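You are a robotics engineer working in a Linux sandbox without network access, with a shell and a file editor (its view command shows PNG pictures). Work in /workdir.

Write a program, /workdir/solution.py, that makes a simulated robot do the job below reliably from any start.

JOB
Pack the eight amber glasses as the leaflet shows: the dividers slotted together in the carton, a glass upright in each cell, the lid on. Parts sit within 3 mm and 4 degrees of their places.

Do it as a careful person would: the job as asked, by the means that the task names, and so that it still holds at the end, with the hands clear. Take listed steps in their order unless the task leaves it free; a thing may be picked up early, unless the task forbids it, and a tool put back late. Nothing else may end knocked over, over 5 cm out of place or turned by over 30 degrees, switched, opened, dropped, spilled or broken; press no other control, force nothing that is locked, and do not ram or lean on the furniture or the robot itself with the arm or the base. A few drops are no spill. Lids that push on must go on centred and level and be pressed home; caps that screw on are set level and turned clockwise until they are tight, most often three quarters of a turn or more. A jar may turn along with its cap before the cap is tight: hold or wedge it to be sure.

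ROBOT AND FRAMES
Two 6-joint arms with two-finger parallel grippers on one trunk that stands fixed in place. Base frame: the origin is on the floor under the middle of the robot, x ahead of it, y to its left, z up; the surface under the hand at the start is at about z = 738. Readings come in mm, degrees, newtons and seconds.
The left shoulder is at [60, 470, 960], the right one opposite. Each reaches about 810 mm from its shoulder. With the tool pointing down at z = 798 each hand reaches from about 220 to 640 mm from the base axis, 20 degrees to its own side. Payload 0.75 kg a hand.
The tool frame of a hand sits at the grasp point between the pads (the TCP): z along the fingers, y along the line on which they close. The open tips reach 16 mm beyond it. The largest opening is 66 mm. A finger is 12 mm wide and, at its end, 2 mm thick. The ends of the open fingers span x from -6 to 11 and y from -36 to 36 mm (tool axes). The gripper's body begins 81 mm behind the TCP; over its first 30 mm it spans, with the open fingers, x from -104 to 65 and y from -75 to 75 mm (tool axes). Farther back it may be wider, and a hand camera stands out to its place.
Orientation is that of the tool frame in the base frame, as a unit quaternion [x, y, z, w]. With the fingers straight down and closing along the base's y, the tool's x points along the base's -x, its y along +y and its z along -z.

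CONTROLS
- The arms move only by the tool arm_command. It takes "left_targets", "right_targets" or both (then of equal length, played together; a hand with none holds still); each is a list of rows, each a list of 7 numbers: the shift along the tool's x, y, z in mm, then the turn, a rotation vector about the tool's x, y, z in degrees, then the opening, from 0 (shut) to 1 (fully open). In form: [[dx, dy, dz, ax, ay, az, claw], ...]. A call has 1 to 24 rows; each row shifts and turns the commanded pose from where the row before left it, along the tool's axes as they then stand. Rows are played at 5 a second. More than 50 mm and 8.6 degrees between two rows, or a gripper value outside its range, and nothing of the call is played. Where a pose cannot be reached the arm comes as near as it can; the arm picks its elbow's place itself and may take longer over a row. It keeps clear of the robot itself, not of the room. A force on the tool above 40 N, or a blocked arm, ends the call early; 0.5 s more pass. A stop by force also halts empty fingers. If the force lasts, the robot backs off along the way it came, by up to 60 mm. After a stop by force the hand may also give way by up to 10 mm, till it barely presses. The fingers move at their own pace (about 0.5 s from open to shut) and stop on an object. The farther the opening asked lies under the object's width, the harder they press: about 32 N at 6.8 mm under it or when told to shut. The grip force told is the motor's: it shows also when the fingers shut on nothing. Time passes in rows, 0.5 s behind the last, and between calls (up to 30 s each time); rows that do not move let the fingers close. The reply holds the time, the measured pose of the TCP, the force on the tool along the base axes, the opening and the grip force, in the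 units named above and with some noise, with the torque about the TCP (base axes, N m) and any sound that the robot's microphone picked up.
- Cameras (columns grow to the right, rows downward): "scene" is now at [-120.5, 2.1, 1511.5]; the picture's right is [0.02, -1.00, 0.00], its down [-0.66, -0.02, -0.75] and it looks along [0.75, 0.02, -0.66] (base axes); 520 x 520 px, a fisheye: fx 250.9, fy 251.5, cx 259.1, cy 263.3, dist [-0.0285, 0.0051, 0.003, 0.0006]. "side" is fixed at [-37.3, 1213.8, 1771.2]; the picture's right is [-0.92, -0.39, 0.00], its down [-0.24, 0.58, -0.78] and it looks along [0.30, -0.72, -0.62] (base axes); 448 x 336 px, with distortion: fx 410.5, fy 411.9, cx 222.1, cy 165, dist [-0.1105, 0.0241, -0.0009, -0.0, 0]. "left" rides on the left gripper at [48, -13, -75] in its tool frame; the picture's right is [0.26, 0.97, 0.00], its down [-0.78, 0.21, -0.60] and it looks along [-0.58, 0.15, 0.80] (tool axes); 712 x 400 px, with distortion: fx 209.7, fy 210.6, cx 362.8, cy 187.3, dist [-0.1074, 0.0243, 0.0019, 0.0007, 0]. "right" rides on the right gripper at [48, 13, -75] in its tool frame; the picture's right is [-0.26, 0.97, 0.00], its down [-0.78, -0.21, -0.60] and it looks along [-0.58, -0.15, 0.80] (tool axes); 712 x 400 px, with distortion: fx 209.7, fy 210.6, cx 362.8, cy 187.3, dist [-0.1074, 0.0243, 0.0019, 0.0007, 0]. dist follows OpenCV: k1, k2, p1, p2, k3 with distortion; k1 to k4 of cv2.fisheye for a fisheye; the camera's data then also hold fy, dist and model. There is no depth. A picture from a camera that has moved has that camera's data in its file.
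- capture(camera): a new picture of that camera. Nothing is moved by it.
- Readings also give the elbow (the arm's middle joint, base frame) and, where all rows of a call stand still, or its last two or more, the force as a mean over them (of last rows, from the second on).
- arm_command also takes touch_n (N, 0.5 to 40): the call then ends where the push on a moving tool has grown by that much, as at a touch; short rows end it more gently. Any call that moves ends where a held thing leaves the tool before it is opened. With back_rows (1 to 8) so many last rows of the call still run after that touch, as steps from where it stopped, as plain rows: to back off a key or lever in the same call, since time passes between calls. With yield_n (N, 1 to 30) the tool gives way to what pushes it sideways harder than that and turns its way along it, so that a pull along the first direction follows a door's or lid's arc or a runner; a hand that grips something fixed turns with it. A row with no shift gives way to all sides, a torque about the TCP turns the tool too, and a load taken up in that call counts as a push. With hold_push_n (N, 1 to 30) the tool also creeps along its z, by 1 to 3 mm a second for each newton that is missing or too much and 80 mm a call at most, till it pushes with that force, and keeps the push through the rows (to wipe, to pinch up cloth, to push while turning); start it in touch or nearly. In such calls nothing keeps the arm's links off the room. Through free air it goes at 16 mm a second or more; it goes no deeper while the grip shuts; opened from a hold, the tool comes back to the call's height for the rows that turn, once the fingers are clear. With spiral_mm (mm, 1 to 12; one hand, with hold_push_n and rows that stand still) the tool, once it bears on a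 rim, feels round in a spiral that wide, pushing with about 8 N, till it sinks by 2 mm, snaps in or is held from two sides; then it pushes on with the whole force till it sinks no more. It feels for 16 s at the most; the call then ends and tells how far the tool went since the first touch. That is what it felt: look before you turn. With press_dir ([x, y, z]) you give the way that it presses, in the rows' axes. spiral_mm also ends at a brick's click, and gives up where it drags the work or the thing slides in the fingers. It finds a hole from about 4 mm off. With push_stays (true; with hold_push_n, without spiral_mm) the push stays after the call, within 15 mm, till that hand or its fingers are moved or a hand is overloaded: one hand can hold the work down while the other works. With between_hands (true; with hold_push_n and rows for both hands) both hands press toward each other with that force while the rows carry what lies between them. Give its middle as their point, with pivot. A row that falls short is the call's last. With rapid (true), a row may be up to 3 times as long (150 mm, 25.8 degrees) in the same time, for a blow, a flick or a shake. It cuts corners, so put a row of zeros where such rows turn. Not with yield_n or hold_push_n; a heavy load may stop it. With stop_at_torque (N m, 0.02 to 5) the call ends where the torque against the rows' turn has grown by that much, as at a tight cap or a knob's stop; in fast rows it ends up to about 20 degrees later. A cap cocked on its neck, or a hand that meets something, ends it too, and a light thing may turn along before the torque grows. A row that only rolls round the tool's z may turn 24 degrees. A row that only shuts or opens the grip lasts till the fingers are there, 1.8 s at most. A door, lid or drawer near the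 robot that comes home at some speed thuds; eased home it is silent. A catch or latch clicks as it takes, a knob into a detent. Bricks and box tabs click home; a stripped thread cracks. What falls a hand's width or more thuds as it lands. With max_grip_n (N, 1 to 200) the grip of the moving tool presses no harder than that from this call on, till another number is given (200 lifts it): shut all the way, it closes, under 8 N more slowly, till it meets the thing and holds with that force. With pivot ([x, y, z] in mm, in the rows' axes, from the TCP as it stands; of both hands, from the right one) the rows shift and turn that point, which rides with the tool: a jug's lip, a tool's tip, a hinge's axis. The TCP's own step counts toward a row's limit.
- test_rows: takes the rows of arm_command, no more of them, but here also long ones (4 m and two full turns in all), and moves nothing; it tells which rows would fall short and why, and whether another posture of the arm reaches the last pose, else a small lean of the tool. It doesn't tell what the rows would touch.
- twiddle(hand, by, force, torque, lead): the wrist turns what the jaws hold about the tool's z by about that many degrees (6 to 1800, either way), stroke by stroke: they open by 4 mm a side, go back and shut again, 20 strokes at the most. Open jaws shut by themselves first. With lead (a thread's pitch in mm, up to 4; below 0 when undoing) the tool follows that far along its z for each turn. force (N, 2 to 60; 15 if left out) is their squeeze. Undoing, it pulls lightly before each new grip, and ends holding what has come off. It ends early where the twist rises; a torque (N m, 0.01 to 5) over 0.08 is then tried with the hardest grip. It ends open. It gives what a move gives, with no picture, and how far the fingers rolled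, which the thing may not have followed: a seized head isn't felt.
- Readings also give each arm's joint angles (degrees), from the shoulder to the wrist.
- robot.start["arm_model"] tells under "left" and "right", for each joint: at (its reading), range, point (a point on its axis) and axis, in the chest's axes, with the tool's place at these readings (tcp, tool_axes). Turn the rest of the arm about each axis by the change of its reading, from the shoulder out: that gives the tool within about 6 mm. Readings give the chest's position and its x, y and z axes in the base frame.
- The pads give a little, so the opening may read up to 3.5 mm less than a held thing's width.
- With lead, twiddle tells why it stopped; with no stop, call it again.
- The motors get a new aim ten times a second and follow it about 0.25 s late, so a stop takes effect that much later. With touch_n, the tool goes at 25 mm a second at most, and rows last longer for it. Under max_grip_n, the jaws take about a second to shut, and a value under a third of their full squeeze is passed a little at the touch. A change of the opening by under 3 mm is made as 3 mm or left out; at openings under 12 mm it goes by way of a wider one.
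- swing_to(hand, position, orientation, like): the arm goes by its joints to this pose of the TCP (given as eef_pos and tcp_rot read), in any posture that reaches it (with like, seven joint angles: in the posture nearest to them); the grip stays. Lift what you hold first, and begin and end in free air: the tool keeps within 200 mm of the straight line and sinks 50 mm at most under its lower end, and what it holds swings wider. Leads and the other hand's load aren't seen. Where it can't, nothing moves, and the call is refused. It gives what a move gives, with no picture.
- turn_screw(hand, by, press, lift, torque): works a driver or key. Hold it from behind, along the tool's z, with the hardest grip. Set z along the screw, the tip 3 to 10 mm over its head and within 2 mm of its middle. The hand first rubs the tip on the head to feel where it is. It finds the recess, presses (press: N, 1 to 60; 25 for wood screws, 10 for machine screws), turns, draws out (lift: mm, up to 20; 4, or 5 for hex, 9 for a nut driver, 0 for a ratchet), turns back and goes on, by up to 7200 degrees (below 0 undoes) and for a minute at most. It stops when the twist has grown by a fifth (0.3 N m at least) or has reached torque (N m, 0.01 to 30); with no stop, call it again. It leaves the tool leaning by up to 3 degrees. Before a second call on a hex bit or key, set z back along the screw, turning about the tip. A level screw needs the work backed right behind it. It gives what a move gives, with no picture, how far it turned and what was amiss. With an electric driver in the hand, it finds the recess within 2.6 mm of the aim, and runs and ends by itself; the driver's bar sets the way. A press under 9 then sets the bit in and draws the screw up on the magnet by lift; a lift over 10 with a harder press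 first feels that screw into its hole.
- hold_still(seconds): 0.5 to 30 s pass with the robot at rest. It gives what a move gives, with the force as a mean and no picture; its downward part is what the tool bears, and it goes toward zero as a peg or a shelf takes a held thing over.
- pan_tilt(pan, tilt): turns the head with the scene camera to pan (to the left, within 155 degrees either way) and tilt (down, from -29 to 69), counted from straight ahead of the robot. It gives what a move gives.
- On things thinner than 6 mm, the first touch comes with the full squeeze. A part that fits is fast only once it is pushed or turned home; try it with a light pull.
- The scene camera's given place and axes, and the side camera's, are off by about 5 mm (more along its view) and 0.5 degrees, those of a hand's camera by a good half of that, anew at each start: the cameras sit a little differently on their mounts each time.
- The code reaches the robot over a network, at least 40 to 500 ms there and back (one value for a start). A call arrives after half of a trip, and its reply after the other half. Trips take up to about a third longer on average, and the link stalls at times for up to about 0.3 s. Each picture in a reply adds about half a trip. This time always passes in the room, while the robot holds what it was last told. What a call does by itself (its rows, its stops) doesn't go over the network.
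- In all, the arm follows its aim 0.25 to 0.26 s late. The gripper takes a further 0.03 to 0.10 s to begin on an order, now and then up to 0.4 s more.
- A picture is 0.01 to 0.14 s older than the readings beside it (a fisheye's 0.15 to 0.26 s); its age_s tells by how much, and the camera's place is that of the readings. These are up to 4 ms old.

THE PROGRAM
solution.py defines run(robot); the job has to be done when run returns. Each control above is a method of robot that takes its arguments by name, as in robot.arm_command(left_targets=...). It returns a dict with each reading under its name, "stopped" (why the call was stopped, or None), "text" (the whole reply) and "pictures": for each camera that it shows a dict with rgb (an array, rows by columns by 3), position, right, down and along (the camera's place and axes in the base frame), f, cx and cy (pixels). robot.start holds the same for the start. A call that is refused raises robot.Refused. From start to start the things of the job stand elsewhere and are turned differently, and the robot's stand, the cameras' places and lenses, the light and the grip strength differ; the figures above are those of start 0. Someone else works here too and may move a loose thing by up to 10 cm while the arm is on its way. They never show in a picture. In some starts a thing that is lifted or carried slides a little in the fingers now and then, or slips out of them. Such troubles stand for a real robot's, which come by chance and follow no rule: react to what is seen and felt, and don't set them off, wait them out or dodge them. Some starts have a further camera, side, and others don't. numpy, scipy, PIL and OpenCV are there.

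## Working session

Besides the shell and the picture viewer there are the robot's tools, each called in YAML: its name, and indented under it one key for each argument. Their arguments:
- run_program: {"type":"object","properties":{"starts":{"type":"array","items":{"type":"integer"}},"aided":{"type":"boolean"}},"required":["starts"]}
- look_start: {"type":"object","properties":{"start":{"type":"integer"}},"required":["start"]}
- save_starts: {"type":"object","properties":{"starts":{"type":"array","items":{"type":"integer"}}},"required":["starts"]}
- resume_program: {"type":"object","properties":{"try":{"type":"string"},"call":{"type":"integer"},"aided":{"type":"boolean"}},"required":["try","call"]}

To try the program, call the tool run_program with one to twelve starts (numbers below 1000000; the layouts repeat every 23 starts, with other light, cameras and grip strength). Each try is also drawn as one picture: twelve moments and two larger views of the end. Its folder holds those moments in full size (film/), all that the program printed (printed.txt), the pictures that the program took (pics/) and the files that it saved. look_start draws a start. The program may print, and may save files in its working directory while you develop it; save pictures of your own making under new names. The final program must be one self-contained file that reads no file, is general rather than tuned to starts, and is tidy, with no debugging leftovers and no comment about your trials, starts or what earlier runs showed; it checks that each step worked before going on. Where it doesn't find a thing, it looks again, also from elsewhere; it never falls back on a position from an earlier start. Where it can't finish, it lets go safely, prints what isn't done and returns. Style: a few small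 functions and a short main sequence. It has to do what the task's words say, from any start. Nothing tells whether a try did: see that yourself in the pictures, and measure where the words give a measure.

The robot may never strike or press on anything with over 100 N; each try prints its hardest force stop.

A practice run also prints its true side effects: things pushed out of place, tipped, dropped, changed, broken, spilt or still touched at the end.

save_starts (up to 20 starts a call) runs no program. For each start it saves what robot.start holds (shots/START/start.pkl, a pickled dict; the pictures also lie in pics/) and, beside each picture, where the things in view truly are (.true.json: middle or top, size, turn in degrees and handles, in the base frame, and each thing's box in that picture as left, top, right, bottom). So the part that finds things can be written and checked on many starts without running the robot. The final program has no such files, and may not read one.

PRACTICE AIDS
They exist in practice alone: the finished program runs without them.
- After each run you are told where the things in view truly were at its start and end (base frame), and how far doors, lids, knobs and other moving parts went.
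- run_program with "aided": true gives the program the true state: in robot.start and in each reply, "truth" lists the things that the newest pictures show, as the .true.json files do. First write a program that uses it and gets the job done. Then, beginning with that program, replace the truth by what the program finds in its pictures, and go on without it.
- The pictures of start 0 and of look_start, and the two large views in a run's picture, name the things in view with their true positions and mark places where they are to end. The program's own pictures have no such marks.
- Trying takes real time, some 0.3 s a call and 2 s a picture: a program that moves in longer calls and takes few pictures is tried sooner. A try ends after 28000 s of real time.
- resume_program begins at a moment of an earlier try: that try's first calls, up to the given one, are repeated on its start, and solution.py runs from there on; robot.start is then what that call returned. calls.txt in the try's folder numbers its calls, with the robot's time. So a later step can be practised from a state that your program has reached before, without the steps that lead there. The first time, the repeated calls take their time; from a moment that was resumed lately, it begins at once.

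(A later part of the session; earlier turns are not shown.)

```bash
cd /workdir && cat src/d_view.py src/e_arm.py
```

```text
# ---------------------------------------------------------------- pictures

TABLE_HEIGHT = 740.0
TABLE_X, TABLE_Y = (225, 860), (-740, 560)      # the part of the table that is searched
SEEN = 0.22                                     # the share of its edges by which a thing counts as seen

Fit = namedtuple("Fit", "support evidence pose information")


def warmth(rgb):
    """High on card and amber glass, about zero on the table."""
    return (rgb[..., 0] - rgb[..., 2]) / (rgb.sum(-1) + 20)


def ramp(value, low, high):
    return np.clip((value - low) / (high - low), 0, 1)


def agreement(tone, other, colour, other_colour):
    """How well the colours beside an edge suit the surfaces that should be there."""
    tone, other = tone[:, None], other[:, None]
    card = (tone == TOP) | (tone == WALL)
    warmer = ramp(warmth(colour) - warmth(other_colour), 0.01, 0.08) * (1 - 0.6 * ramp(warmth(other_colour), 0.1, 0.2))
    brighter = colour.sum(-1) > other_colour.sum(-1)
    fit = np.where(card, ramp(warmth(colour), 0.03, 0.12), 1.0)
    fit *= np.where((card | (tone == AMBER)) & (other == BACK), warmer, 1.0)
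    fit *= np.where(((tone == TOP) | (tone == AMBER)) & (other == WALL) & ~brighter, 0.3, 1.0)
    return fit * ~((tone == ROBOT) & brighter)


def climb(A, offsets, weights, share, start, widths, tries):
    """The most likely pose, in units of its spread, given the edges found beside each model point."""
    Z = start + np.random.default_rng(0).normal(size=(tries, 6)) * (np.arange(tries) > 0)[:, None]
    outer = (A[:, :, None] * A[:, None, :]).reshape(-1, 36)
    for width in widths:
        for _ in range(3):
            miss = offsets - ((Z - start) @ A.T)[..., None]
            hit = weights * np.exp(-0.5 * (miss / width) ** 2)
            miss = np.take_along_axis(miss, hit.argmax(2)[..., None], 2)[..., 0]
            hit = hit.max(2)
            W = share * hit / (hit + 0.15) / width ** 2
            H = (W @ outer).reshape(-1, 6, 6) + np.eye(6)
            Z = Z + np.linalg.solve(H, ((W * miss) @ A - Z)[..., None])[..., 0]
        best = np.argsort(0.5 * (Z ** 2).sum(1) - hit @ share)[:max(1, len(Z) // 3)]
        Z = Z[best]
    return Z[0], hit[best[0]], H[best[0]] - np.eye(6)


def camera_pose(picture):
    axes = np.array([picture["right"], picture["down"], picture["along"]]).T
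    return pose(picture["position"], rot(rotvec(axes)))


class Camera(Frame):
    """A camera on its mount. Its colours are balanced so that the table is grey."""

    def __init__(self, belief, parent, picture, sigma):
        mount = inv(parent.pose()) @ camera_pose(picture) if parent else camera_pose(picture)
        super().__init__(belief, parent, mount, sigma)
        self.gains = np.ones(3)
        view = View(picture, self)
        table = apply(inv(self.pose()), grid(range(*TABLE_X, 10), range(*TABLE_Y, 10), TABLE_HEIGHT))
        colours = view.image.reshape(-1, 3)[view.lookup(table[view.covers(table)])]
        colours = colours[colours.sum(1) > 0.6 * np.percentile(view.image.sum(2), 85)]
        if len(colours) > 30:
            grey = colours[np.argsort(warmth(colours))[len(colours) // 6:len(colours) // 2]].mean(0)
            self.gains = grey.mean() / grey


class View:
    """One picture, and the matching of known shapes in it."""

    def __init__(self, picture, camera):
        self.lens, self.camera, self.belief = picture, camera, camera.belief
        self.image = (picture["rgb"] * camera.gains).astype(np.float32)

    def project(self, points):
        lens, k = self.lens, self.lens["dist"]
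        depth = np.maximum(points[..., 2], 1e-3)
        x, y = points[..., 0] / depth, points[..., 1] / depth
        r2 = x * x + y * y + 1e-12
        if lens["model"] == "fisheye":
            angle = np.arctan(np.sqrt(r2))
            scale = angle * np.polyval([*k[::-1], 1], angle ** 2) / np.sqrt(r2)
            u, v = x * scale, y * scale
        else:
            scale = np.polyval([k[4], k[1], k[0], 1], r2)
            u = x * scale + 2 * k[2] * x * y + k[3] * (r2 + 2 * x * x)
            v = y * scale + 2 * k[3] * x * y + k[2] * (r2 + 2 * y * y)
        return np.stack([lens["f"] * u + lens["cx"], lens["fy"] * v + lens["cy"]], -1)

    def covers(self, points):
        pixels = self.project(points)
        return (points[..., 2] > norm(points[..., :2], axis=-1) / 2.0) & np.all(
            (pixels > 4) & (pixels < np.array(self.image.shape[1::-1]) - 5), axis=-1)

    def lookup(self, points):
        """The number of the pixel that shows each point, or 0."""
        return (self.project(points).clip(0, 1e4).round() @ [1, self.image.shape[1]] * self.covers(points)).astype(int)

    def colours(self, pixels):
        return cv2.remap(self.image, pixels.astype(np.float32), None, cv2.INTER_LINEAR,
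                         borderMode=cv2.BORDER_REPLICATE)

    def scene(self):
        return {frame: frame.seen_from(self.camera) for frame in self.belief.frames if frame.shape and frame.known()}

    def cast(self, scene, rays):
        """How far along each ray the first known surface lies, and its tone."""
        up = self.camera.pose()[2, :3]
        depth, tones = np.full(len(rays), np.inf), np.full(len(rays), BACK)
        units = rays / norm(rays, axis=1)[:, None]
        for frame, T in scene.items():
            middle = apply(T, frame.shape.middle)
            near = np.flatnonzero(middle @ middle - (units @ middle) ** 2 < frame.shape.radius ** 2)
            for t, normals, tone in frame.shape.cast(inv(T)[:3, 3], rays[near] @ T[:3, :3]) if len(near) else ():
                first = t < depth[near]
                depth[near[first]] = t[first]
                tones[near[first]] = np.where((tone == WALL) & (normals[first] @ (up @ T[:3, :3]) > 0.5), TOP, tone)
        return depth, tones

    def outline(self, scene, thing, spacing):
        """Visible edge points: pixel, normal, its derivative by the pose, length, tones on both sides."""
        T = scene[thing]
        local, directions = thing.shape.edges(inv(T)[:3, 3])
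        points = apply(T, local)
        pixels = self.project(points)
        slope = np.stack([self.project(points + 0.1 * axis) - pixels for axis in np.eye(3)], 2) / 0.1
        tangents = np.einsum("nij,nj->ni", slope, directions @ T[:3, :3].T)
        lengths = norm(tangents, axis=1) + 1e-9
        normals = tangents[:, ::-1] * [1, -1] / lengths[:, None]
        lengths = lengths * thing.shape.step * self.covers(points)
        keep = np.diff(np.cumsum(lengths) // spacing, prepend=0) > 0
        local, points, pixels, slope, normals = (a[keep] for a in (local, points, pixels, slope, normals))
        aside = np.einsum("nij,nj->ni", np.linalg.pinv(slope), normals)
        depth, tones = self.cast(scene, np.vstack([points + aside * px for px in (0, -1.2, 1.2, -5, 5)]))
        tones = tones.reshape(5, -1)
        seen = depth[:len(points)] > 1
        if ROBOT not in thing.shape.tones:
            seen &= np.all(tones != ROBOT, axis=0)
        push = np.einsum("ni,nij->nj", normals, slope) @ T[:3, :3]
        return [a[seen] for a in (pixels, normals, np.c_[push, np.cross(local, push)],
                                  np.maximum(lengths[keep], spacing), tones[1], tones[2])]

    def crossings(self, pixels, normals, before, after, reach):
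        """The clearest edges within reach along each normal: their offsets and weights."""
        steps = np.arange(-reach - 4, reach + 4.1, 0.5)
        line = pixels[:, None] + steps[:, None] * normals[:, None]
        strips = [self.colours(line + i * normals[:, None, ::-1] * [-1, 1]) for i in range(-2, 3)]
        colours, slope = np.tensordot([np.ones(5) / 5, np.arange(-2, 3) / 10], strips, 1)
        change = 2 * norm(gaussian_filter1d(colours, 1.4, axis=1, order=1), axis=2)
        skew = norm(gaussian_filter1d(slope, 1.4, axis=1), axis=2) / (change + 1e-6)
        low, high = np.roll(colours, 3, 1), np.roll(colours, -3, 1)
        left, right = np.roll(change, 1, 1), np.roll(change, -1, 1)
        weights = ((change > left) & (change >= right) & (np.abs(steps) <= reach)) * change ** 2 / (change ** 2 + 40)
        weights *= ramp(skew, 0.55, 0.2) * agreement(before, after, low, high) * agreement(after, before, high, low)
        offsets = steps + 0.25 * (left - right) / np.minimum(left + right - 2 * change, -1e-6)
        best = np.argsort(-weights, 1)[:, :3 + reach // 8]
        return np.take_along_axis(offsets, best, 1), np.take_along_axis(weights, best, 1)

    def match(self, thing):
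        """Fits a thing's edges. The support is the share of them found, in the direction that has the least."""
        expected, G = self.belief.relation(self.camera, thing)
        L = np.linalg.cholesky(G @ self.belief.P @ G.T + spread(0.15, 0.05) ** 2)
        scene, z = self.scene(), np.zeros(6)
        for stage, spacing in enumerate((5, 3, 3)):
            scene[thing] = expected @ twist(L @ z)
            pixels, normals, J, lengths, before, after = self.outline(scene, thing, spacing)
            if len(pixels) < 6:
                return Fit(0.0, 0.0, expected, None)
            doubt = np.percentile(norm(J @ L, axis=1), 80)
            reach = int(np.clip(doubt * (3, 0.6, 0)[stage] + 4, 4, 60))
            widths = np.geomspace(max(1.3, reach / 5), max(0.9, reach / 20), 4 - stage)
            share = lengths / 3 * np.where(before == after, 0.3, 1.0)
            offsets, weights = self.crossings(pixels, normals, before, after, reach)
            z, hit, H = climb(J @ L, offsets, weights, share, z, widths, 1 if stage == 2 else 2 * reach)
        shift = J[:, :3] / norm(J[:, :3], axis=1)[:, None]
        mean, ballast = hit @ share / share.sum(), 0.04 * share.sum() * np.eye(3)
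        support = eigh((shift.T * share * hit) @ shift + mean * ballast, (shift.T * share) @ shift + ballast)[0][0]
        H = H + 1e-3 * np.eye(6)
        measured = expected @ twist(L @ (z + np.linalg.solve(H + 0.5 * np.eye(6), z)))
        noise = L @ np.linalg.inv(H) @ L.T * (1 + share.sum() / 60) + spread(0.1, 0.03) ** 2
        self.trace = pixels, hit  #DEV
        return Fit(support, (hit - 0.2) @ share, measured, np.linalg.inv(noise))

    def find(self, thing):
        """Updates the belief from a thing's edges, if they are there."""
        fit = self.match(thing)
        if fit.support > SEEN:
            self.belief.fuse(self.camera, thing, fit.pose, fit.information)
        return fit

    def bare(self, points):
        """The share of these points of the base frame at which plain table shows."""
        points = apply(inv(self.camera.pose()), points)
        points = points[self.covers(points) & (self.cast(self.scene(), points)[1] != ROBOT)]
        colours = self.image.reshape(-1, 3)[self.lookup(points)]
        colours = colours[colours.sum(1) > 0.5 * np.percentile(self.image.sum(2), 85)]
        return np.sum(warmth(colours) < 0.05) / (len(colours) + 10)

    def guesses(self, shape, rests):
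        """Poses of a shape that cover warm pixels which no known thing explains, the best first."""
        warm = ramp(warmth(cv2.GaussianBlur(self.image, (0, 0), 0.7)), 0.04, 0.16)
        fresh = warm.copy()
        for frame, T in self.scene().items():
            points = apply(T, frame.shape.points)
            if ROBOT not in frame.shape.tones and self.covers(points).any():
                pixels = self.project(points[self.covers(points)]).round().astype(np.int32)
                cv2.fillConvexPoly(fresh, cv2.convexHull(pixels), 0)
        likely = cv2.dilate(fresh, np.ones((5, 5))).ravel() > 0.3
        warm, fresh, eye = warm.ravel(), fresh.ravel(), inv(self.camera.pose())
        warm[0] = fresh[0] = likely[0] = 0
        step, found = 2 + shape.radius / 25, []
        shifts = grid(np.arange(*TABLE_X, step), np.arange(*TABLE_Y, step))
        for rest in rests:
            inner, outer = (apply(rest, shape.samples(outward)) for outward in (-3, 8))
            near = shifts[likely[self.lookup(apply(eye, shifts + inner.mean(0)))]][:, None]
            near = near[fresh[self.lookup(apply(eye, near + inner[::13]))].mean(1) > 0.3]
            inner, outer = (self.lookup(apply(eye, near + points)) for points in (inner, outer))
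            scores = (warm[inner] + 0.5 * fresh[inner] - 0.7 * warm[outer]).mean(1)
            found += [(scores[i], pose(near[i, 0]) @ rest) for i in np.argsort(-scores)[:1000 // len(rests)]]
        return sorted(found, key=lambda guess: -guess[0])
# ---------------------------------------------------------------- arms

UPPER_ARM, FOREARM, HAND = np.array([59.55, 0, 300.0]), 300.0, 199.8
FULL_OPENING, CARRYING_HEIGHT = 66.0, 185.0
PAD = np.array([3.4, 0, 15.0])                               # the middle of the fingertips, in the tool's axes
LOWEST = np.array([-100, -28, 28, -150, 16, -165]) * DEG     # the joints' working range
HIGHEST = np.array([100, 66, 161, 150, 118, 165]) * DEG
PLATFORM_EDGE = grid([205], range(-700, 700, 10), 840)       # the front of the robot's own body


class Trouble(Exception):
    """A step did not go as planned."""


def forward(q):
    """Poses of the upper arm, the forearm and the tool, from the shoulder."""
    upper = rot_z(q[0]) @ rot_y(q[1])
    fore = upper @ rot_y(q[2])
    tool = fore @ rot_z(q[3]) @ rot_y(q[4]) @ rot_z(q[5])
    elbow = upper @ UPPER_ARM
    return pose(R=upper), pose(elbow, fore), pose(elbow + FOREARM * fore[:, 2] + HAND * tool[:, 2], tool)


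def backward(T):
    """Joint angles for a tool pose; the elbow comes out straight where it is too far."""
    wrist = T[:3, 3] - HAND * T[:3, 2]
    upper, crook = norm(UPPER_ARM), np.arctan2(UPPER_ARM[0], UPPER_ARM[2])
    bend = np.arccos(np.clip((wrist @ wrist - upper ** 2 - FOREARM ** 2) / (2 * upper * FOREARM), -1, 1))
    shoulder = (np.arctan2(norm(wrist[:2]), wrist[2]) - crook
                - np.arctan2(FOREARM * np.sin(bend), upper + FOREARM * np.cos(bend)))
    M = (rot_z(bearing(wrist)) @ rot_y(shoulder + bend + crook)).T @ T[:3, :3]
    return np.array([bearing(wrist), shoulder, bend + crook,
                     bearing(M[:, 2]), lean(M), np.arctan2(M[2, 1], -M[2, 0])])


def grasp(point, degrees):
    """The tool with its fingertips at a point, slanted from straight down toward +x."""
    return pose(point, rot_y(-degrees * DEG) @ DOWN) @ pose(-PAD)


class Joints(Frame):
    """The tool on its shoulder. Its corrections are the joints' offsets and their sag."""

    def __init__(self, belief, shoulder):
        super().__init__(belief, shoulder, None, np.diag([0.8, 1.2, 1.2, 2.5, 2.5, 2.5, 0.5, 0.5, 0.5]) * DEG)
        self.read = np.zeros(6)

    def error(self, q):
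        x = self.belief.x[self.index]
        upper, fore, hand = np.sin([q[1] + 0.2, q[1] + q[2], q[1] + q[2] + q[4] * np.cos(q[3])])
        return x[:6] + [0, x[6] * (upper + 0.6 * fore), x[7] * fore, 0, x[8] * hand, 0]

    def local(self):
        return forward(self.read + self.error(self.read))[2]


class Friction:
    """Learns how far the command has to lead the joints.

    The terms are the offset of the commanded pose and, for each joint, a passing error, a bias and a dead band.
    """

    def __init__(self):
        self.terms = np.r_[np.zeros(12), 0, -0.75, -0.45, 0, 0, 0, 0.12, 0.54, 0.4, 0.1, 0.15, 0.11] * DEG
        self.P = np.diag(np.repeat([0, 0.12, 0.08, 0.05], 6) * DEG) ** 2
        self.way, self.causes = np.zeros(6), None

    def restart(self, tool):
        sigma = spread(5, 1, tool)
        self.terms[:6], self.P = 0, block_diag(sigma @ sigma.T, self.P[6:, 6:])

    def lead(self, aim, step):
        way = np.where(np.abs(step) > 0.02 * DEG, np.sign(step), self.way)
        keep = np.r_[np.ones(6), np.exp(-3 * np.abs(step).max() - 0.4 * (way != self.way)), np.ones(12)]
        self.terms *= keep
        self.P = np.outer(keep, keep) * self.P + np.diag(1 - keep ** 2) * (0.12 * DEG) ** 2
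        tool = forward(aim)[2]
        offset = np.array([backward(twist(six) @ tool) - aim for six in 1e-5 * np.eye(6)]).T / 1e-5
        load = np.diag([1, 0.3 + np.sin(aim[1] + 0.2) + 0.6 * np.sin(aim[1] + aim[2]), 1, 1, 1, 1])
        self.way, self.causes = way, np.c_[offset, np.eye(6), load, load * way]
        return self.causes @ self.terms

    def learn(self, shortfall):
        self.P[6:12, 6:12] += np.diag((0.04 * DEG) ** 2 + 0.1 * shortfall ** 2)
        H = self.causes
        gain = self.P @ H.T @ np.linalg.inv(H @ self.P @ H.T + np.eye(6) * (0.06 * DEG) ** 2)
        self.terms += gain @ shortfall
        self.P -= gain @ H @ self.P


class Arm:
    """One arm with its gripper and camera. Goals are true tool poses in the base frame."""

    def __init__(self, robot, belief, side):
        self.robot, self.side, self.sign = robot, side, 1 if side == "right" else -1
        self.shoulder = np.add(robot.start["chest position"], robot.start["arm_model"][side]["point"][1])
        self.base = Frame(belief, None, pose(self.shoulder), spread(1.0, 0.2))
        self.joints = Joints(belief, self.base)
        flange = Frame(belief, self.joints, pose(), spread(1.5, 0.4))
        self.tool = Frame(belief, flange, pose(), spread(0.4, 0.1), robot_shape(
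            box(22, 75, -105, -81), box(25, 25, -215, -105), box(45, 36, -150, -104, -60),
            box(13, 12, -100, -77, 53, 13 * self.sign)))
        self.links = [Frame(belief, self.base, pose(), shape=robot_shape(solid))
                      for solid in (box(55, 35, 0, 325, 30), box(28, 35, -25, 325))]
        self.fingers = [Frame(belief, self.tool, pose(), shape=finger_shape(s)) for s in (1, -1)]
        self.friction, self.opening = Friction(), FULL_OPENING
        self.note(robot.start)
        self.restart()
        self.camera = Camera(belief, self.tool, robot.start["pictures"][side], spread([2.2, 2.2, 4], 0.3))

    def note(self, reply):
        """Takes in the readings, refining the rounded joint angles by the tool's pose."""
        self.width = reply[self.side + "_width"]
        self.reading = pose(reply[self.side + "_eef_pos"],
                            Rotation.from_quat(reply[self.side + "_tcp_rot"]).as_matrix())
        q = np.delete(reply[self.side + "_joint angles"], 2) * DEG * [self.sign, 1, 1, self.sign, 1, self.sign]
        tool = forward(q)[2]
        turn = rot(rotvec(self.reading[:3, :3] @ tool[:3, :3].T) / 2)
        self.joints.read = backward(pose(self.reading[:3, 3] - self.shoulder, turn @ tool[:3, :3]))
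        for link, T in zip(self.links, forward(q)):
            link.anchor = T
        for finger, s in zip(self.fingers, (1, -1)):
            finger.anchor = pose([0, s * self.width / 2, 0])

    def restart(self):
        """Takes the measured pose for the commanded one, as at the start and after a stop."""
        self.command = self.reading
        self.friction.restart(pose(-self.shoulder) @ self.reading)

    def angles(self, goal):
        q = backward(inv(self.base.pose()) @ goal @ inv(self.tool.parent.local() @ self.tool.local()))
        return q - self.joints.error(q - self.joints.error(q))

    def margin(self, goal):
        """The angle by which the joints stay within their working range at a goal."""
        q = backward(pose(-self.shoulder) @ goal)
        x, _, z = apply(goal, [0, 0, -HAND]) - PLATFORM_EDGE[0]
        return min(*(q - LOWEST), *(HIGHEST - q), max(x - 60, z - 120) / 100)

    def clearance(self, goal, opening, obstacles):
        """The gap between the gripper at a goal and the nearest of some points."""
        points = apply(inv(goal), obstacles)
        points = np.vstack([points[norm(points - [0, 0, -70], axis=1) < 130], [0, 0, 100]])
        return min(self.tool.shape.distance(points).min() - 3,
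                   *(finger.shape.distance(points - [0, s * opening / 2, 0]).min()
                     for finger, s in zip(self.fingers, (1, -1))))

    def sweep(self, a, b):
        """Poses from a to b at even steps of the joints, which keeps these within their range."""
        first, last = (backward(pose(-self.shoulder) @ T) for T in (a, b))
        steps = np.linspace(first, last, 2 + int(np.abs(last - first).max() / (15 * DEG)))
        return [a] + [pose(self.shoulder) @ forward(q)[2] for q in steps[1:-1]] + [b]

    def play(self, commands, **options):
        rows = []
        for command in commands:
            for T in between(self.command, command, 48):
                step = untwist(inv(self.command) @ T)
                rows.append(np.r_[step[:3], step[3:] / DEG, self.opening / FULL_OPENING].tolist())
                self.command = T
        for first in range(0, len(rows), 24):
            reply = self.robot.arm_command(**{self.side + "_targets": rows[first:first + 24]}, **options)
            self.note(reply)
            if reply["stopped"] or "out of reach" in reply["text"]:
                self.restart()
                raise Trouble(f"the {self.side} arm was stopped: {reply['stopped'] or 'out of reach'}")

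    def move(self, *goals, step=35.0, free=True):
        """Goes through the goals in straight lines; free means that it ends touching nothing."""
        start = self.tool.pose()
        aims = [self.joints.read] + [self.angles(T) for a, b in zip((start,) + goals, goals)
                                     for T in between(a, b, step)]
        steps = np.diff(aims, axis=0)
        commands = [pose(self.shoulder) @ forward(aim + self.friction.lead(aim, change))[2]
                    for aim, change in zip(aims, [steps[0], *steps])]
        gone = untwist(inv(start) @ goals[-1])
        keep = np.exp(-norm(gone[:3]) / 400 - norm(gone[3:]))
        self.tool.loosen(spread(0.5, 0.12) * np.sqrt(1 - keep ** 2), keep)
        self.play(commands + commands[-1:])
        if free:
            self.friction.learn(aims[-1] - self.joints.read)

    def settle(self, goal, point, within):
        """Brings a point that rides with the tool onto its place, from above, so that no joint turns back."""
        for _ in range(4):
            told = []  #DEV
            for height in (8, 5, 2.5, 0):
                self.move(raised(goal, height), step=8)
                told += [(apply(self.tool.pose(), point) - apply(raised(goal, height), point)).round(1)]  #DEV
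            log("  settle", *told)  #DEV
            if norm((apply(self.tool.pose(), point) - apply(goal, point)) * [1, 1, 0.4]) < within:
                break

    def grip(self, opening, **options):
        self.opening = opening
        self.play([self.command] * 2, **options)

    def holds(self, width):
        return abs(self.width - width) < min(0.6 * width, 3.3)

    def look(self):
        return View(self.robot.capture(camera=self.side)["pictures"][self.side], self.camera)
```

```bash
cd /workdir && cat src/f_bench.py src/g_plan.py
```

```text
# ---------------------------------------------------------------- the things on the table

ON_ITS_SIDE = pose([0, 0, GLASS_FOOT - 0.5], rot_y(87.7 * DEG))
FACE_DOWN = pose([0, 0, 2], rot([90 * DEG, 0, 0]))


def resting_poses(shape, close_up):
    """The ways in which a shape rests on the table. Only a close view tells the ends of a lying glass apart."""
    if shape is GLASS:
        return [pose()] + [flat(0, 0, yaw * DEG) @ ON_ITS_SIDE for yaw in range(0, 360, 15) if close_up]
    rest = FACE_DOWN if shape in (LONG, SHORT) else pose()
    return [flat(0, 0, yaw * DEG) @ rest for yaw in range(0, 180 if shape in (CARTON, LID) else 360, 6)]


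def sliding(thing, shift):
    """The spread of a thing that has slid on what bears it, or between the pads that hold it."""
    axes = inv(thing.local())
    if thing.parent.shape and ROBOT in thing.parent.shape.tones:
        sigma = spread([1, 0.25, 1], [0.3, min(1.2, 120 / thing.shape.radius), 0.3], axes @ pose(PAD))
    elif thing.shape in (LONG, SHORT) and thing.parent.shape and lean(axes) < 1:
        sigma = spread([0.1, 0.5, 0.02] if thing.parent.shape is CARTON else [1, 0.1, 0.02],
                       [0.25, 0, 40 / thing.shape.radius], pose(thing.shape.middle))
    else:
        sigma = spread([1, 1, 0.02], [0, 0, 50 / thing.shape.radius], pose(thing.shape.middle, axes[:3, :3]))
    sigma[5] *= thing.shape is not GLASS
    return shift * sigma


class Bench:
    """The robot, the things of the job, and the ways of looking for them."""

    def __init__(self, robot):
        self.robot, self.belief, self.head, self.doubted = robot, Belief(), None, []
        self.arms = [Arm(robot, self.belief, side) for side in ("right", "left")]
        self.table = Frame(self.belief, None, pose([0, 0, TABLE_HEIGHT]), spread([0, 0, 9], 0))
        self.things = [Frame(self.belief, self.table, pose(), spread(0, 0), shape)
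                       for shape in [CARTON, LID, BLOCK, LONG] + 3 * [SHORT] + 8 * [GLASS]]
        self.carton, self.lid, self.rack = self.things[:3]
        self.dividers, self.glasses = self.things[3:7], self.things[7:]
        for thing in self.things:
            thing.lost = True
        for divider, (_, place) in zip(self.dividers, RACKED):
            divider.attach(self.rack, spread([1.5, 0.5, 0.3], [1.5, 0.1, 0.4]), place)

    def get_ready(self):
        """Finds the hand cameras' places from the fingers, clears the view and turns the head to the table."""
        for arm in self.arms:
            view = View(self.robot.start["pictures"][arm.side], arm.camera)
            for finger in arm.fingers[::-arm.sign]:
                if view.match(finger).support > 0.7:
                    view.find(finger)
            self.park(arm)
        self.robot.pan_tilt(pan=0, tilt=50)

    def aloft(self, T, height=CARRYING_HEIGHT):
        return raised(T, max(0, self.table.pose()[2, 3] + height - apply(T, PAD)[2]))

    def travel(self, arm, goal):
        arm.move(*map(self.aloft, arm.sweep(self.aloft(arm.tool.pose()), self.aloft(goal))), goal)

    def park(self, arm):
        home = pose(arm.shoulder + [220, 20 * arm.sign, 110], DOWN)
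        if norm((arm.tool.pose() - home)[:3, 3]) > 30:
            self.travel(arm, home)

    def obstacles(self, but):
        return np.vstack([PLATFORM_EDGE] + [apply(thing.pose(), thing.shape.points[::2]) for thing in self.things
                                            if thing.known() and but not in thing.chain()])

    def follow(self, views, thing):
        """Measures a thing, weighing whether it has stayed or slid; true if it is seen."""
        belief, outcomes = self.belief, []
        before = belief.x, belief.P
        was = thing.local()  #DEV
        for slid, order in [(False, views)] + [(True, order) for order in itertools.permutations(views)]:
            belief.x, belief.P = map(np.copy, before)
            thing.loosen(sliding(thing, 6 * slid))
            fits = [view.find(thing) for view in order]
            seen = max(fit.support for fit in fits) > SEEN + 0.12 * slid
            evidence = sum(fit.evidence for fit in fits)
            outcomes.append((seen, 0.8 * evidence - 4 if slid else evidence, belief.x, belief.P))
            outcomes[-1][2].flags.writeable = True; self.notes[id(belief.x)] = "SLID " * slid + "/".join(f"{f.support * 100:.0f}" for f in fits)  #DEV
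        seen, _, belief.x, belief.P = max(outcomes, key=lambda outcome: outcome[:2])
        self.told += [f"{name(thing)} {self.notes[id(belief.x)]} e" + ",".join(f"{o[1]:.0f}" for o in outcomes) + f" {six(inv(was) @ thing.local())}" * (thing is not self.carton or "SLID" in self.notes[id(belief.x)])]  #DEV
        if not seen:
            belief.x, belief.P = before
        return seen

    def measure(self, views, wanted):
        """Measures what is near the hand cameras, and gives those of the wanted things that are not seen."""
        missing = set(wanted)
        self.told, self.notes = [], {}  #DEV
        for thing in filter(Frame.known, self.things):
            if thing not in wanted:
                for view in views:
                    if norm(thing.seen_from(view.camera)[:3, 3]) < 150 + 2.5 * thing.shape.radius:
                        view.find(thing)
                        self.told += [f"{name(thing)[0]}{view.last.support * 100:.0f}"]  #DEV
            elif self.follow(views, thing):
                missing.remove(thing)
        log(" see", *self.told)  #DEV
        return missing

    def report(self, missing):
        for thing in missing - set(self.in_hand()):
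            thing.lost = True
            self.doubted.append((thing.shape, thing.pose()))
        if missing:
            raise Trouble("a part is not where it should be")

    def look(self, arms, *wanted):
        self.report(self.measure([arm.look() for arm in arms], wanted))

    def locate(self, thing, view):
        """Searches a picture for a thing that stands or lies on the table."""
        members = [thing] + thing.contents()
        shape = group_shape(*[(m.shape, m.seen_from(thing)) for m in members]) if thing is self.rack else thing.shape
        table, last_seen, tried = self.table.pose(), thing.pose(), []

        def alike(a, b, within):
            return norm(apply(a, shape.middle) - apply(b, shape.middle)) < within and (
                thing in (self.carton, self.lid) or norm(untwist(inv(a) @ b)[3:]) < 35 * DEG)

        def assume(T):
            thing.attach(self.table, spread(0.2, 0), inv(table) @ T)
            thing.loosen(sliding(thing, 10))

        close_up = view.camera is not self.head
        shunned = [(T, 30) for other, T in self.doubted if other is shape and not close_up]
        for score, T in view.guesses(shape, [table @ rest for rest in resting_poses(thing.shape, close_up)]):
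            if score > 0.7 and len(tried) < 4 and not any(alike(T, *other) for other in shunned):
                assume(T)
                support = np.average([view.match(m).support for m in members], 0, [m.shape.radius for m in members])
                tried.append((score + support, T))
                shunned.append((T, 0.6 * shape.radius))
        score, T = max(tried, key=lambda guess: guess[0], default=(0, None))
        log("locate", name(thing), [round(float(t[0]), 2) for t in tried], six(T) if tried else "")  #DEV
        assume(T if score > 1 else last_seen)
        thing.lost = score <= 1 or max([view.find(member).support for member in members]) < SEEN * close_up

    def review(self):
        """Looks over the table, and searches for whatever is no longer where it was."""
        picture = self.robot.capture(camera="scene")["pictures"]["scene"]
        self.head = self.head or Camera(self.belief, None, picture, spread([5, 5, 8], 0.5))
        view = View(picture, self.head)
        for thing in self.table.contents():
            if view.bare(apply(thing.pose(), thing.shape.samples(-8))) > (0.6 if thing.shape is GLASS else 0.3):
                log("gone", name(thing), six(thing.pose()))  #DEV
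                thing.lost = True
            else:
                view.find(thing)
        for thing in self.things:
            if thing.lost:
                self.locate(thing, view)

    def lookout(self, arm, place, swing):
        """A tool pose from which the hand's camera overlooks a place."""
        aim = flat(*place[:2], bearing(place - arm.shoulder) + swing * DEG, self.table.pose()[2, 3])
        poses = [aim @ grasp([-back, 0, 195], tilt) for back, tilt in (
            (110, 5), (70, 0), (140, 20), (200, 35), (20, 0), (260, 40), (340, 45), (420, 50))]
        return max(poses, key=lambda T: min(arm.margin(T), 0))

    def search(self, thing):
        """Looks for a lost thing with the hand cameras: where it was last seen, then all over the table."""
        last_seen = apply(thing.pose(), thing.shape.middle)
        places = sorted(grid([380, 620], [-450, -150, 100, 350]), key=lambda place: norm((place - last_seen)[:2]))
        for place in [last_seen] + places:
            arm, other = sorted(self.arms, key=lambda a: (bool(self.load(a)), norm(a.shoulder - place)))
            T = self.lookout(arm, place, 0)
            if thing.lost and arm.margin(T) > 0:
                self.park(other)
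                self.travel(arm, T)
                view = arm.look()
                self.measure([view], [])
                self.locate(thing, view)

    def in_hand(self):
        return list(filter(None, map(self.load, self.arms)))

    def load(self, arm):
        return next((thing for thing in self.things if thing.parent is arm.tool and not thing.lost), None)
# ---------------------------------------------------------------- planning

TOLERANCE = 2.2         # a part that is seen farther than this from its seat is corrected

# For each kind of part: the grips, and in how many turns about its axis they fit; the reading and the openings
# of the fingers and their force; the heights at which it is checked on its way in, the sideways error allowed
# at the first of them, and how far it is pressed at the end.
Handling = namedtuple("Handling", "grips turns width opening release force stops play press")
HANDLING = {
    CARTON: Handling([grasp([x, y, 44], tilt) for x in (-80, -40, 0) for y in (-60.6, 60.6) for tilt in (0, 15, 30)],
                     turns=2, width=3, opening=26, release=26, force=32, stops=(), play=3, press=2),
    LONG: Handling([grasp([-28, 0, 38], tilt) for tilt in range(0, 50, 5)],
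                   turns=2, width=3, opening=22, release=22, force=32, stops=(62, 47, 12), play=1.2, press=1.5),
    SHORT: Handling([grasp([-17, 0, 38], tilt) for tilt in range(0, 50, 5)],
                    turns=2, width=3, opening=22, release=22, force=32, stops=(61, 47, 16), play=0.8, press=2),
    GLASS: Handling([grasp([0, 0, 65], tilt) for tilt in (0, 10, 20, 28, 36, 44, 50, 56, 62, 68, 74)],
                    turns=24, width=41, opening=66, release=52, force=20, stops=(64, 12), play=2, press=1.5),
    LID: Handling([grasp([0, 0, 77], tilt) for tilt in range(0, 50, 5)],
                  turns=2, width=15, opening=50, release=50, force=32, stops=(41, 20), play=1, press=8),
}


class Carry(namedtuple("Carry", "cost arm thing grip base seat")):
    """An arm takes a thing by a grip and brings it to a seat on a base."""

    def goal(self, height):
        return raised(self.base.pose() @ self.seat @ inv(self.thing.local()), height)

    def offset(self):
        return inv(self.seat) @ self.thing.seen_from(self.base)

    def settle(self, height, within=0.7):
        self.arm.settle(self.goal(height), self.thing.local()[:3, 3], within)


def slant(grip):
    return np.pi - lean(grip)


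def effort(bench, arm, T, opening, obstacles):
    """How awkward a tool pose is; infinite if it is out of reach or touches something."""
    margin = min(arm.margin(T), arm.margin(bench.aloft(T)))
    if margin < 0 or apply(T, arm.tool.shape.vertices)[:, 2].min() < bench.table.pose()[2, 3] + 10:
        return np.inf
    gap, q = arm.clearance(T, opening, obstacles), backward(pose(-arm.shoulder) @ T)
    return 8 / min(gap, 25) + 2 / (2 + margin / DEG) + 0.1 * (q[3] ** 2 + q[5] ** 2) if gap > 1.5 else np.inf


def approaches(bench, thing, T, holds, opening):
    """For each arm and grip, the best turns of it about the axis of a thing at T, with their effort."""
    obstacles, count = bench.obstacles(thing), HANDLING[thing.shape].turns
    for arm, grip in holds:
        turns = [(effort(bench, arm, T @ flat(0, 0, turn) @ grip, opening, obstacles), turn)
                 for turn in np.arange(count) * 2 * np.pi / count]
        yield [option for option in sorted(turns)[:5] if option[0] < np.inf]


def plan_carries(bench, things, base, seat):
    """The easiest carry to the seat for each of these like things that has one."""
    how, target = HANDLING[things[0].shape], base.pose() @ seat
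    held = [(arm, inv(things[0].local())) for arm in bench.arms if bench.load(arm) is things[0]]
    holds = held or list(itertools.product(bench.arms, how.grips))
    ends = list(approaches(bench, things[0], target, holds, how.release))
    holds, ends = list(itertools.compress(holds, ends)), [turns for turns in ends if turns]
    for thing in things:
        starts = [[(0, 0)]] if held else approaches(bench, thing, thing.pose(), holds, how.opening)
        carries = [Carry(a + b + 2 * slant(grip) ** 2, arm, thing, flat(0, 0, first) @ grip, base,
                         seat @ flat(0, 0, second - first))
                   for (arm, grip), start, end in zip(holds, starts, ends)
                   for (a, first), (b, second) in itertools.product(start, end)]
        if carries:
            yield min(carries, key=lambda carry: carry.cost)


def plan_set_down(bench, things, keep_free=np.zeros((0, 3))):
    """Carries to a free spot of the table that is easy to reach."""
    spots = sorted(grid(range(280, 640, 30), range(-560, 300, 30))[:, :2], key=lambda spot: norm(spot - [350, 170]))
    for thing in things:
        taken = np.vstack([bench.obstacles(thing), keep_free])[:, :2]
        room = norm(thing.shape.vertices[:, :2], axis=1).max() + 40
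        for spot in spots:
            if norm(taken - spot, axis=1).min() > room and norm(spot - thing.pose()[:2, 3]) > 40:
                yield from plan_carries(bench, [thing], bench.table, flat(*spot))


def best_carton_place(bench):
    """Where both arms can work in the carton with the least ado, and the glasses that stand there."""
    right, left = (arm.shoulder[:2] for arm in bench.arms)
    fixed = np.vstack([apply(thing.pose(), thing.shape.points[::6]) for thing in bench.things[1:7]])
    fixed, glasses = fixed * [1, 1, 0], [glass.pose()[:3, 3] * [1, 1, 0] for glass in bench.glasses]

    def gaps(T, points):
        return norm(np.maximum(np.abs(apply(inv(T), points)[:, :2]) - CARTON.vertices.max(0)[:2], 0), axis=1)

    def strain(T):
        return (max(0, norm(T[:2, 3] - right) - 480) / 45) ** 2 + (max(0, norm(T[:2, 3] - left) - 560) / 110) ** 2

    options = [] if bench.in_hand() else [(strain(bench.carton.pose()) - 2, None, [])]
    for x, y, yaw in itertools.product(range(300, 480, 15), range(-180, 60, 15), range(0, 180, 15)):
        T = flat(x, y, yaw * DEG)
        if apply(T, CARTON.vertices)[:, 0].min() > 240 and gaps(T, fixed).min() > 35:
            in_the_way = list(itertools.compress(bench.glasses, gaps(T, glasses) < 48))
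            options.append((strain(T) + 0.8 * len(in_the_way), T, in_the_way))
    return min(options, key=lambda option: option[0])[1:]


def watching_pose(bench, arm, carry):
    """Where the free hand's camera sees a part over its seat from the side, clear of the other arm."""
    target, options = carry.base.pose() @ carry.seat, []
    busy = apply(bench.aloft(carry.goal(0)), [[0, 0, -90], [0, 0, -HAND]])
    for swing, tilt in itertools.product((0, -18, 18, -36, 36, -54, 54), (45, 40, 35, 30, 20)):
        T = flat(*target[:2, 3], bearing(target[:3, 3] - arm.shoulder) + swing * DEG) @ grasp([-205, 0, 0], tilt)
        T = bench.aloft(T)
        room = norm(busy - apply(T, [0, 0, -60]), axis=1).min()
        facing = abs(target[:3, 1] @ T[:3, 2]) / np.sin(tilt * DEG) if carry.thing in bench.dividers else 0
        wrist = apply(T, [0, 0, -HAND]) - arm.shoulder
        if arm.margin(T) > 0 and wrist[1] * arm.sign > -30:
            options.append((min(room, 290) / 50 + min(facing, 0.7) * 2 + tilt / 40 - abs(swing) / 100, T))
    if not options:
        raise Trouble("the other hand cannot watch the carton")
    return max(options, key=lambda option: option[0])[1]
```

```bash
cd /workdir && cat src/h_handle.py src/i_job.py; cat build.py; cat solution.py
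```

```text
# ---------------------------------------------------------------- handling


def take(bench, carry):
    arm, thing, how = carry.arm, carry.thing, HANDLING[carry.thing.shape]
    arm.opening = FULL_OPENING
    overviews = [bench.aloft(thing.pose() @ carry.grip @ pose([0, 0, -back])) for back in (130, 70, 0)]
    bench.travel(arm, next((T for T in overviews if arm.margin(T) > 0), overviews[-1]))
    thing.loosen(sliding(thing, 1))
    bench.look([arm], thing)
    arm.opening = how.release if thing.parent is bench.carton else how.opening
    arm.move(bench.aloft(thing.pose() @ carry.grip, 125), raised(thing.pose() @ carry.grip, 30), step=20)
    bench.look([arm], thing)
    arm.move(raised(thing.pose() @ carry.grip, 24), step=8)
    arm.settle(thing.pose() @ carry.grip, PAD, 1.2)
    log("at", six(inv(carry.grip) @ arm.tool.seen_from(thing)))  #DEV
    arm.grip(0, max_grip_n=how.force)
    log("grip", arm.width)  #DEV
    if not arm.holds(how.width):
        arm.grip(how.release)
        bench.report({thing})
    disturb(bench, thing.parent)
    thing.attach(arm.tool, spread(1, [1.5, 1.5, thing.shape is not GLASS], pose(apply(carry.grip, PAD))))


def disturb(bench, base):
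    """Allows for the slight shifts of a rack or carton, and of the dividers in it, that a touch causes."""
    if base is not bench.table:
        base.loosen(sliding(base, 0.6))
        for divider in set(base.contents()) & set(bench.dividers):
            divider.loosen(sliding(divider, 1))


def check_load(bench, carry, eyes):
    if not carry.arm.holds(HANDLING[carry.thing.shape].width):
        raise Trouble("a part slipped from the fingers")
    carry.thing.loosen(sliding(carry.thing, 0.8))
    mates = [bench.carton] + bench.dividers[:carry.thing.shape is SHORT] if carry.base is bench.carton else []
    bench.look(eyes, carry.thing, *mates)
    log("offset", six(carry.offset()))  #DEV


def line_up(bench, carry, eyes, height):
    for _ in range(4):
        carry.settle(height)
        check_load(bench, carry, eyes)
        if norm(carry.offset()[:2, 3]) < HANDLING[carry.thing.shape].play and lean(carry.offset()) < 1.5 * DEG:
            break


def feed_in(bench, carry, eyes):
    """Lowers a part into the carton stop by stop; false if it catches on the way."""
    above, *stops = HANDLING[carry.thing.shape].stops
    line_up(bench, carry, eyes, above)
    for height in stops:
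        carry.arm.move(carry.goal(height), step=2 if carry.thing.shape is SHORT else 5, free=False)
        disturb(bench, carry.base)
        check_load(bench, carry, eyes)
        if carry.offset()[2, 3] > height + 3 or lean(carry.offset()) > 3 * DEG:
            carry.arm.move(raised(carry.arm.tool.pose(), above - height), step=4, free=False)
            return False
    return True


def release(bench, carry):
    arm, thing, how = carry.arm, carry.thing, HANDLING[carry.thing.shape]
    carry.settle(2.5, within=0.8 if carry.base is bench.carton and thing.shape in (GLASS, LONG) else 2.5)
    arm.move(carry.goal(-how.press), step=2, free=False)
    log("down", six(carry.offset()))  #DEV
    offset, level = untwist(carry.offset()), np.array([1, 1, 0, 0, 0, 1])
    doubt = np.abs(offset) * (1 - level) * (carry.base is bench.carton and offset[2] > 2)
    thing.attach(carry.base, spread(0.3, 0.2) + np.diag(doubt), carry.seat @ twist(offset * level))
    thing.loosen(sliding(thing, 2))
    disturb(bench, carry.base)
    if thing.shape is LONG:
        arm.grip(8)
    arm.grip(how.release)
    arm.move(raised(arm.tool.pose(), 24), step=5)
    arm.opening = FULL_OPENING
    arm.move(bench.aloft(arm.tool.pose(), 140))


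def put(bench, carry):
    """Carries a held part to its seat, or only sets it right if it is nearly there."""
    arm, eyes = carry.arm, [carry.arm]
    far = norm(carry.offset()[:3, 3]) > 12 or carry.offset()[2, 3] > TOLERANCE
    if far:
        arm.move(raised(arm.tool.pose(), 24), step=8, free=False)
        bench.travel(arm, bench.aloft(carry.goal(0)))
    if carry.base is bench.carton:
        helper = next(other for other in bench.arms if other is not arm)
        bench.travel(helper, watching_pose(bench, helper, carry))
        eyes.append(helper)
    check_load(bench, carry, eyes)
    if carry.base is bench.table:
        arm.move(carry.goal(15), step=15)
        check_load(bench, carry, eyes)
    elif far and not any(feed_in(bench, carry, eyes) for _ in range(4)):
        raise Trouble("a part keeps catching on its way in")
    release(bench, carry)
    bench.look(eyes, carry.thing)
    log("END", six(carry.offset()), truth(bench, carry))  #DEV


def move_part(bench, carries):
    """Does the first of these carries."""
    carry = next(iter(carries), None)
    if carry is None:
        raise Trouble("no arm can reach a part or its place")
    log("== CARRY", name(carry.thing), carry.arm.side, f"cost {carry.cost:.1f} slant {slant(carry.grip) / DEG:.0f}", carry.thing.pose()[:2, 3], (carry.base.pose() @ carry.seat)[:2, 3])  #DEV
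    for arm in bench.arms:
        if arm is not carry.arm:
            bench.park(arm)
    if not bench.load(carry.arm):
        take(bench, carry)
    put(bench, carry)


def recover(bench):
    """Brings both hands clear after a trouble; what one still holds stays in it."""
    for arm in bench.arms:
        load = bench.load(arm)
        if load and not arm.holds(HANDLING[load.shape].width):
            load.attach(bench.table, spread(0, 0))
            load.lost = True
            with suppress(Trouble):
                arm.grip(HANDLING[load.shape].release)
        arm.move(bench.aloft(arm.tool.pose()), step=8)
    for arm in bench.arms:
        if not bench.load(arm):
            bench.park(arm)
# ---------------------------------------------------------------- the job

LONG_SEAT, LID_SEAT = flat(0, 0, z=FLOOR), flat(0, 0, z=27.3)
SHORT_SEATS = [flat(x, 0, 90 * DEG, FLOOR) for x in (0, PITCH, -PITCH)]


def miss(bench, thing, seat):
    """How far a thing is from a seat in the carton, with each degree counted as 0.75 mm."""
    if thing.lost or thing.parent is not bench.carton:
        return np.inf
    offset = inv(seat) @ thing.local()
    turn = 0 if thing.shape is GLASS else abs(wrap(bearing(offset[:, 0]), np.pi))
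    return max(norm(apply(offset, thing.shape.middle) - thing.shape.middle), 0.75 * max(lean(offset), turn) / DEG)


def cells(bench):
    """The glasses' seats, row by row, those farthest from the left arm first."""
    x, y, _ = np.where(apply(inv(bench.carton.pose()), bench.arms[1].shoulder) > 0, PITCH, -PITCH)
    return [flat(x * column, y * row, z=FLOOR) for row in (-0.5, 0.5) for column in (-1.5, -0.5, 0.5, 1.5)]


def inspect(bench):
    """Lets each hand's camera measure the carton and what is in it from two sides."""
    wanted = [bench.carton] + bench.carton.contents()
    missing = set(wanted)
    for thing in wanted[1:]:
        thing.loosen(sliding(thing, 1.5))
    for arm in bench.arms:
        for other in bench.arms:
            bench.park(other)
        for swing in (-20, 20):
            bench.travel(arm, bench.lookout(arm, bench.carton.pose()[:3, 3], swing))
            missing &= bench.measure([arm.look()], wanted)
    bench.report(missing)
    log("INSPECT", report(bench))  #DEV


def survey(bench):
    if not all(thing.known() for thing in bench.things):
        raise Trouble("not all parts are in sight")
    inspect(bench)
    return True


def bring_carton(bench):
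    """Moves the carton to where both arms reach into it; true if it stands there already."""
    place, in_the_way = best_carton_place(bench)
    if bench.in_hand():
        in_the_way = [thing for thing in bench.in_hand() if thing is not bench.carton]
    if in_the_way:
        footprint = apply(place, grid(range(-140, 141, 20), range(-80, 81, 20)))
        move_part(bench, plan_set_down(bench, in_the_way, footprint))
    elif place is not None:
        move_part(bench, plan_carries(bench, [bench.carton], bench.table, place))
    return place is None


def fill(bench, things, seat):
    """Brings one of the things to a seat in the carton, or corrects the one that sits badly there."""
    chosen = (bench.in_hand() or [thing for thing in things if miss(bench, thing, seat) < 25]
              or [thing for thing in things if thing.known() and thing.parent is not bench.carton])
    if not chosen:
        raise Trouble("a part is not in sight")
    carries = [carry for carry in plan_carries(bench, chosen, bench.carton, seat) if slant(carry.grip) < 52 * DEG]
    carries.sort(key=lambda carry: carry.cost - 4 * slant(carry.grip) ** 2)     # far ones first, while there is room
    move_part(bench, plan_set_down(bench, chosen) if chosen[0].shape is GLASS and not carries else carries)


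def pack(bench, things, seats):
    """Fills the first seat that lacks its thing; true once all are seen to sit well."""
    def open_seats():
        return [seat for seat in seats if min(miss(bench, thing, seat) for thing in things) > TOLERANCE]

    if open_seats():
        fill(bench, things, open_seats()[0])
    if len(seats) > 1 and not open_seats():
        inspect(bench)
    return not open_seats()


def see_through(bench, step, *arguments):
    """Repeats a step, with a fresh look each time, until it reports that it is done."""
    troubles = 0
    for _ in range(22):
        try:
            if troubles:
                recover(bench)
            bench.review()
            for thing in bench.things:
                bench.search(thing)
            if step(bench, *arguments):
                return
            troubles = 0
        except (Trouble, bench.robot.Refused) as trouble:
            log("TROUBLE", trouble)  #DEV
            troubles += 1
            if troubles == 5:
                raise Trouble(trouble) from None
            print(f"Trying again: {trouble}.")
    raise Trouble("a part does not stay in its place")


def run(robot):
    bench = Bench(robot)
    bench.get_ready()
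    see_through(bench, survey)
    see_through(bench, bring_carton)
    see_through(bench, pack, bench.dividers[:1], [LONG_SEAT])
    see_through(bench, pack, bench.dividers[1:], SHORT_SEATS)
    see_through(bench, pack, bench.glasses, cells(bench))
    see_through(bench, pack, [bench.lid], [LID_SEAT])
    for arm in bench.arms:
        bench.park(arm)
    log("FINISHED")  #DEV
import glob,sys
src='\n\n'.join(open(f).read() for f in sorted(glob.glob('/workdir/src/*.py')))
open('/workdir/core.py','w').write(src)
if 'final' in sys.argv:
    open('/workdir/solution.py','w').write(''.join(l for l in src.splitlines(True) if '#DEV' not in l))
import sys,importlib,traceback; sys.path.insert(0,'/workdir')
def run(robot):
    for m in('core','dev','x1','x2','x3'): sys.modules.pop(m,None)
    import core,dev
    x=importlib.import_module(open('/workdir/which').read().strip())
    r=dev.Rec(robot,core)
    try: x.run(r)
    except Exception: print(traceback.format_exc()[-600:]);log(traceback.format_exc())
    r.close()
```

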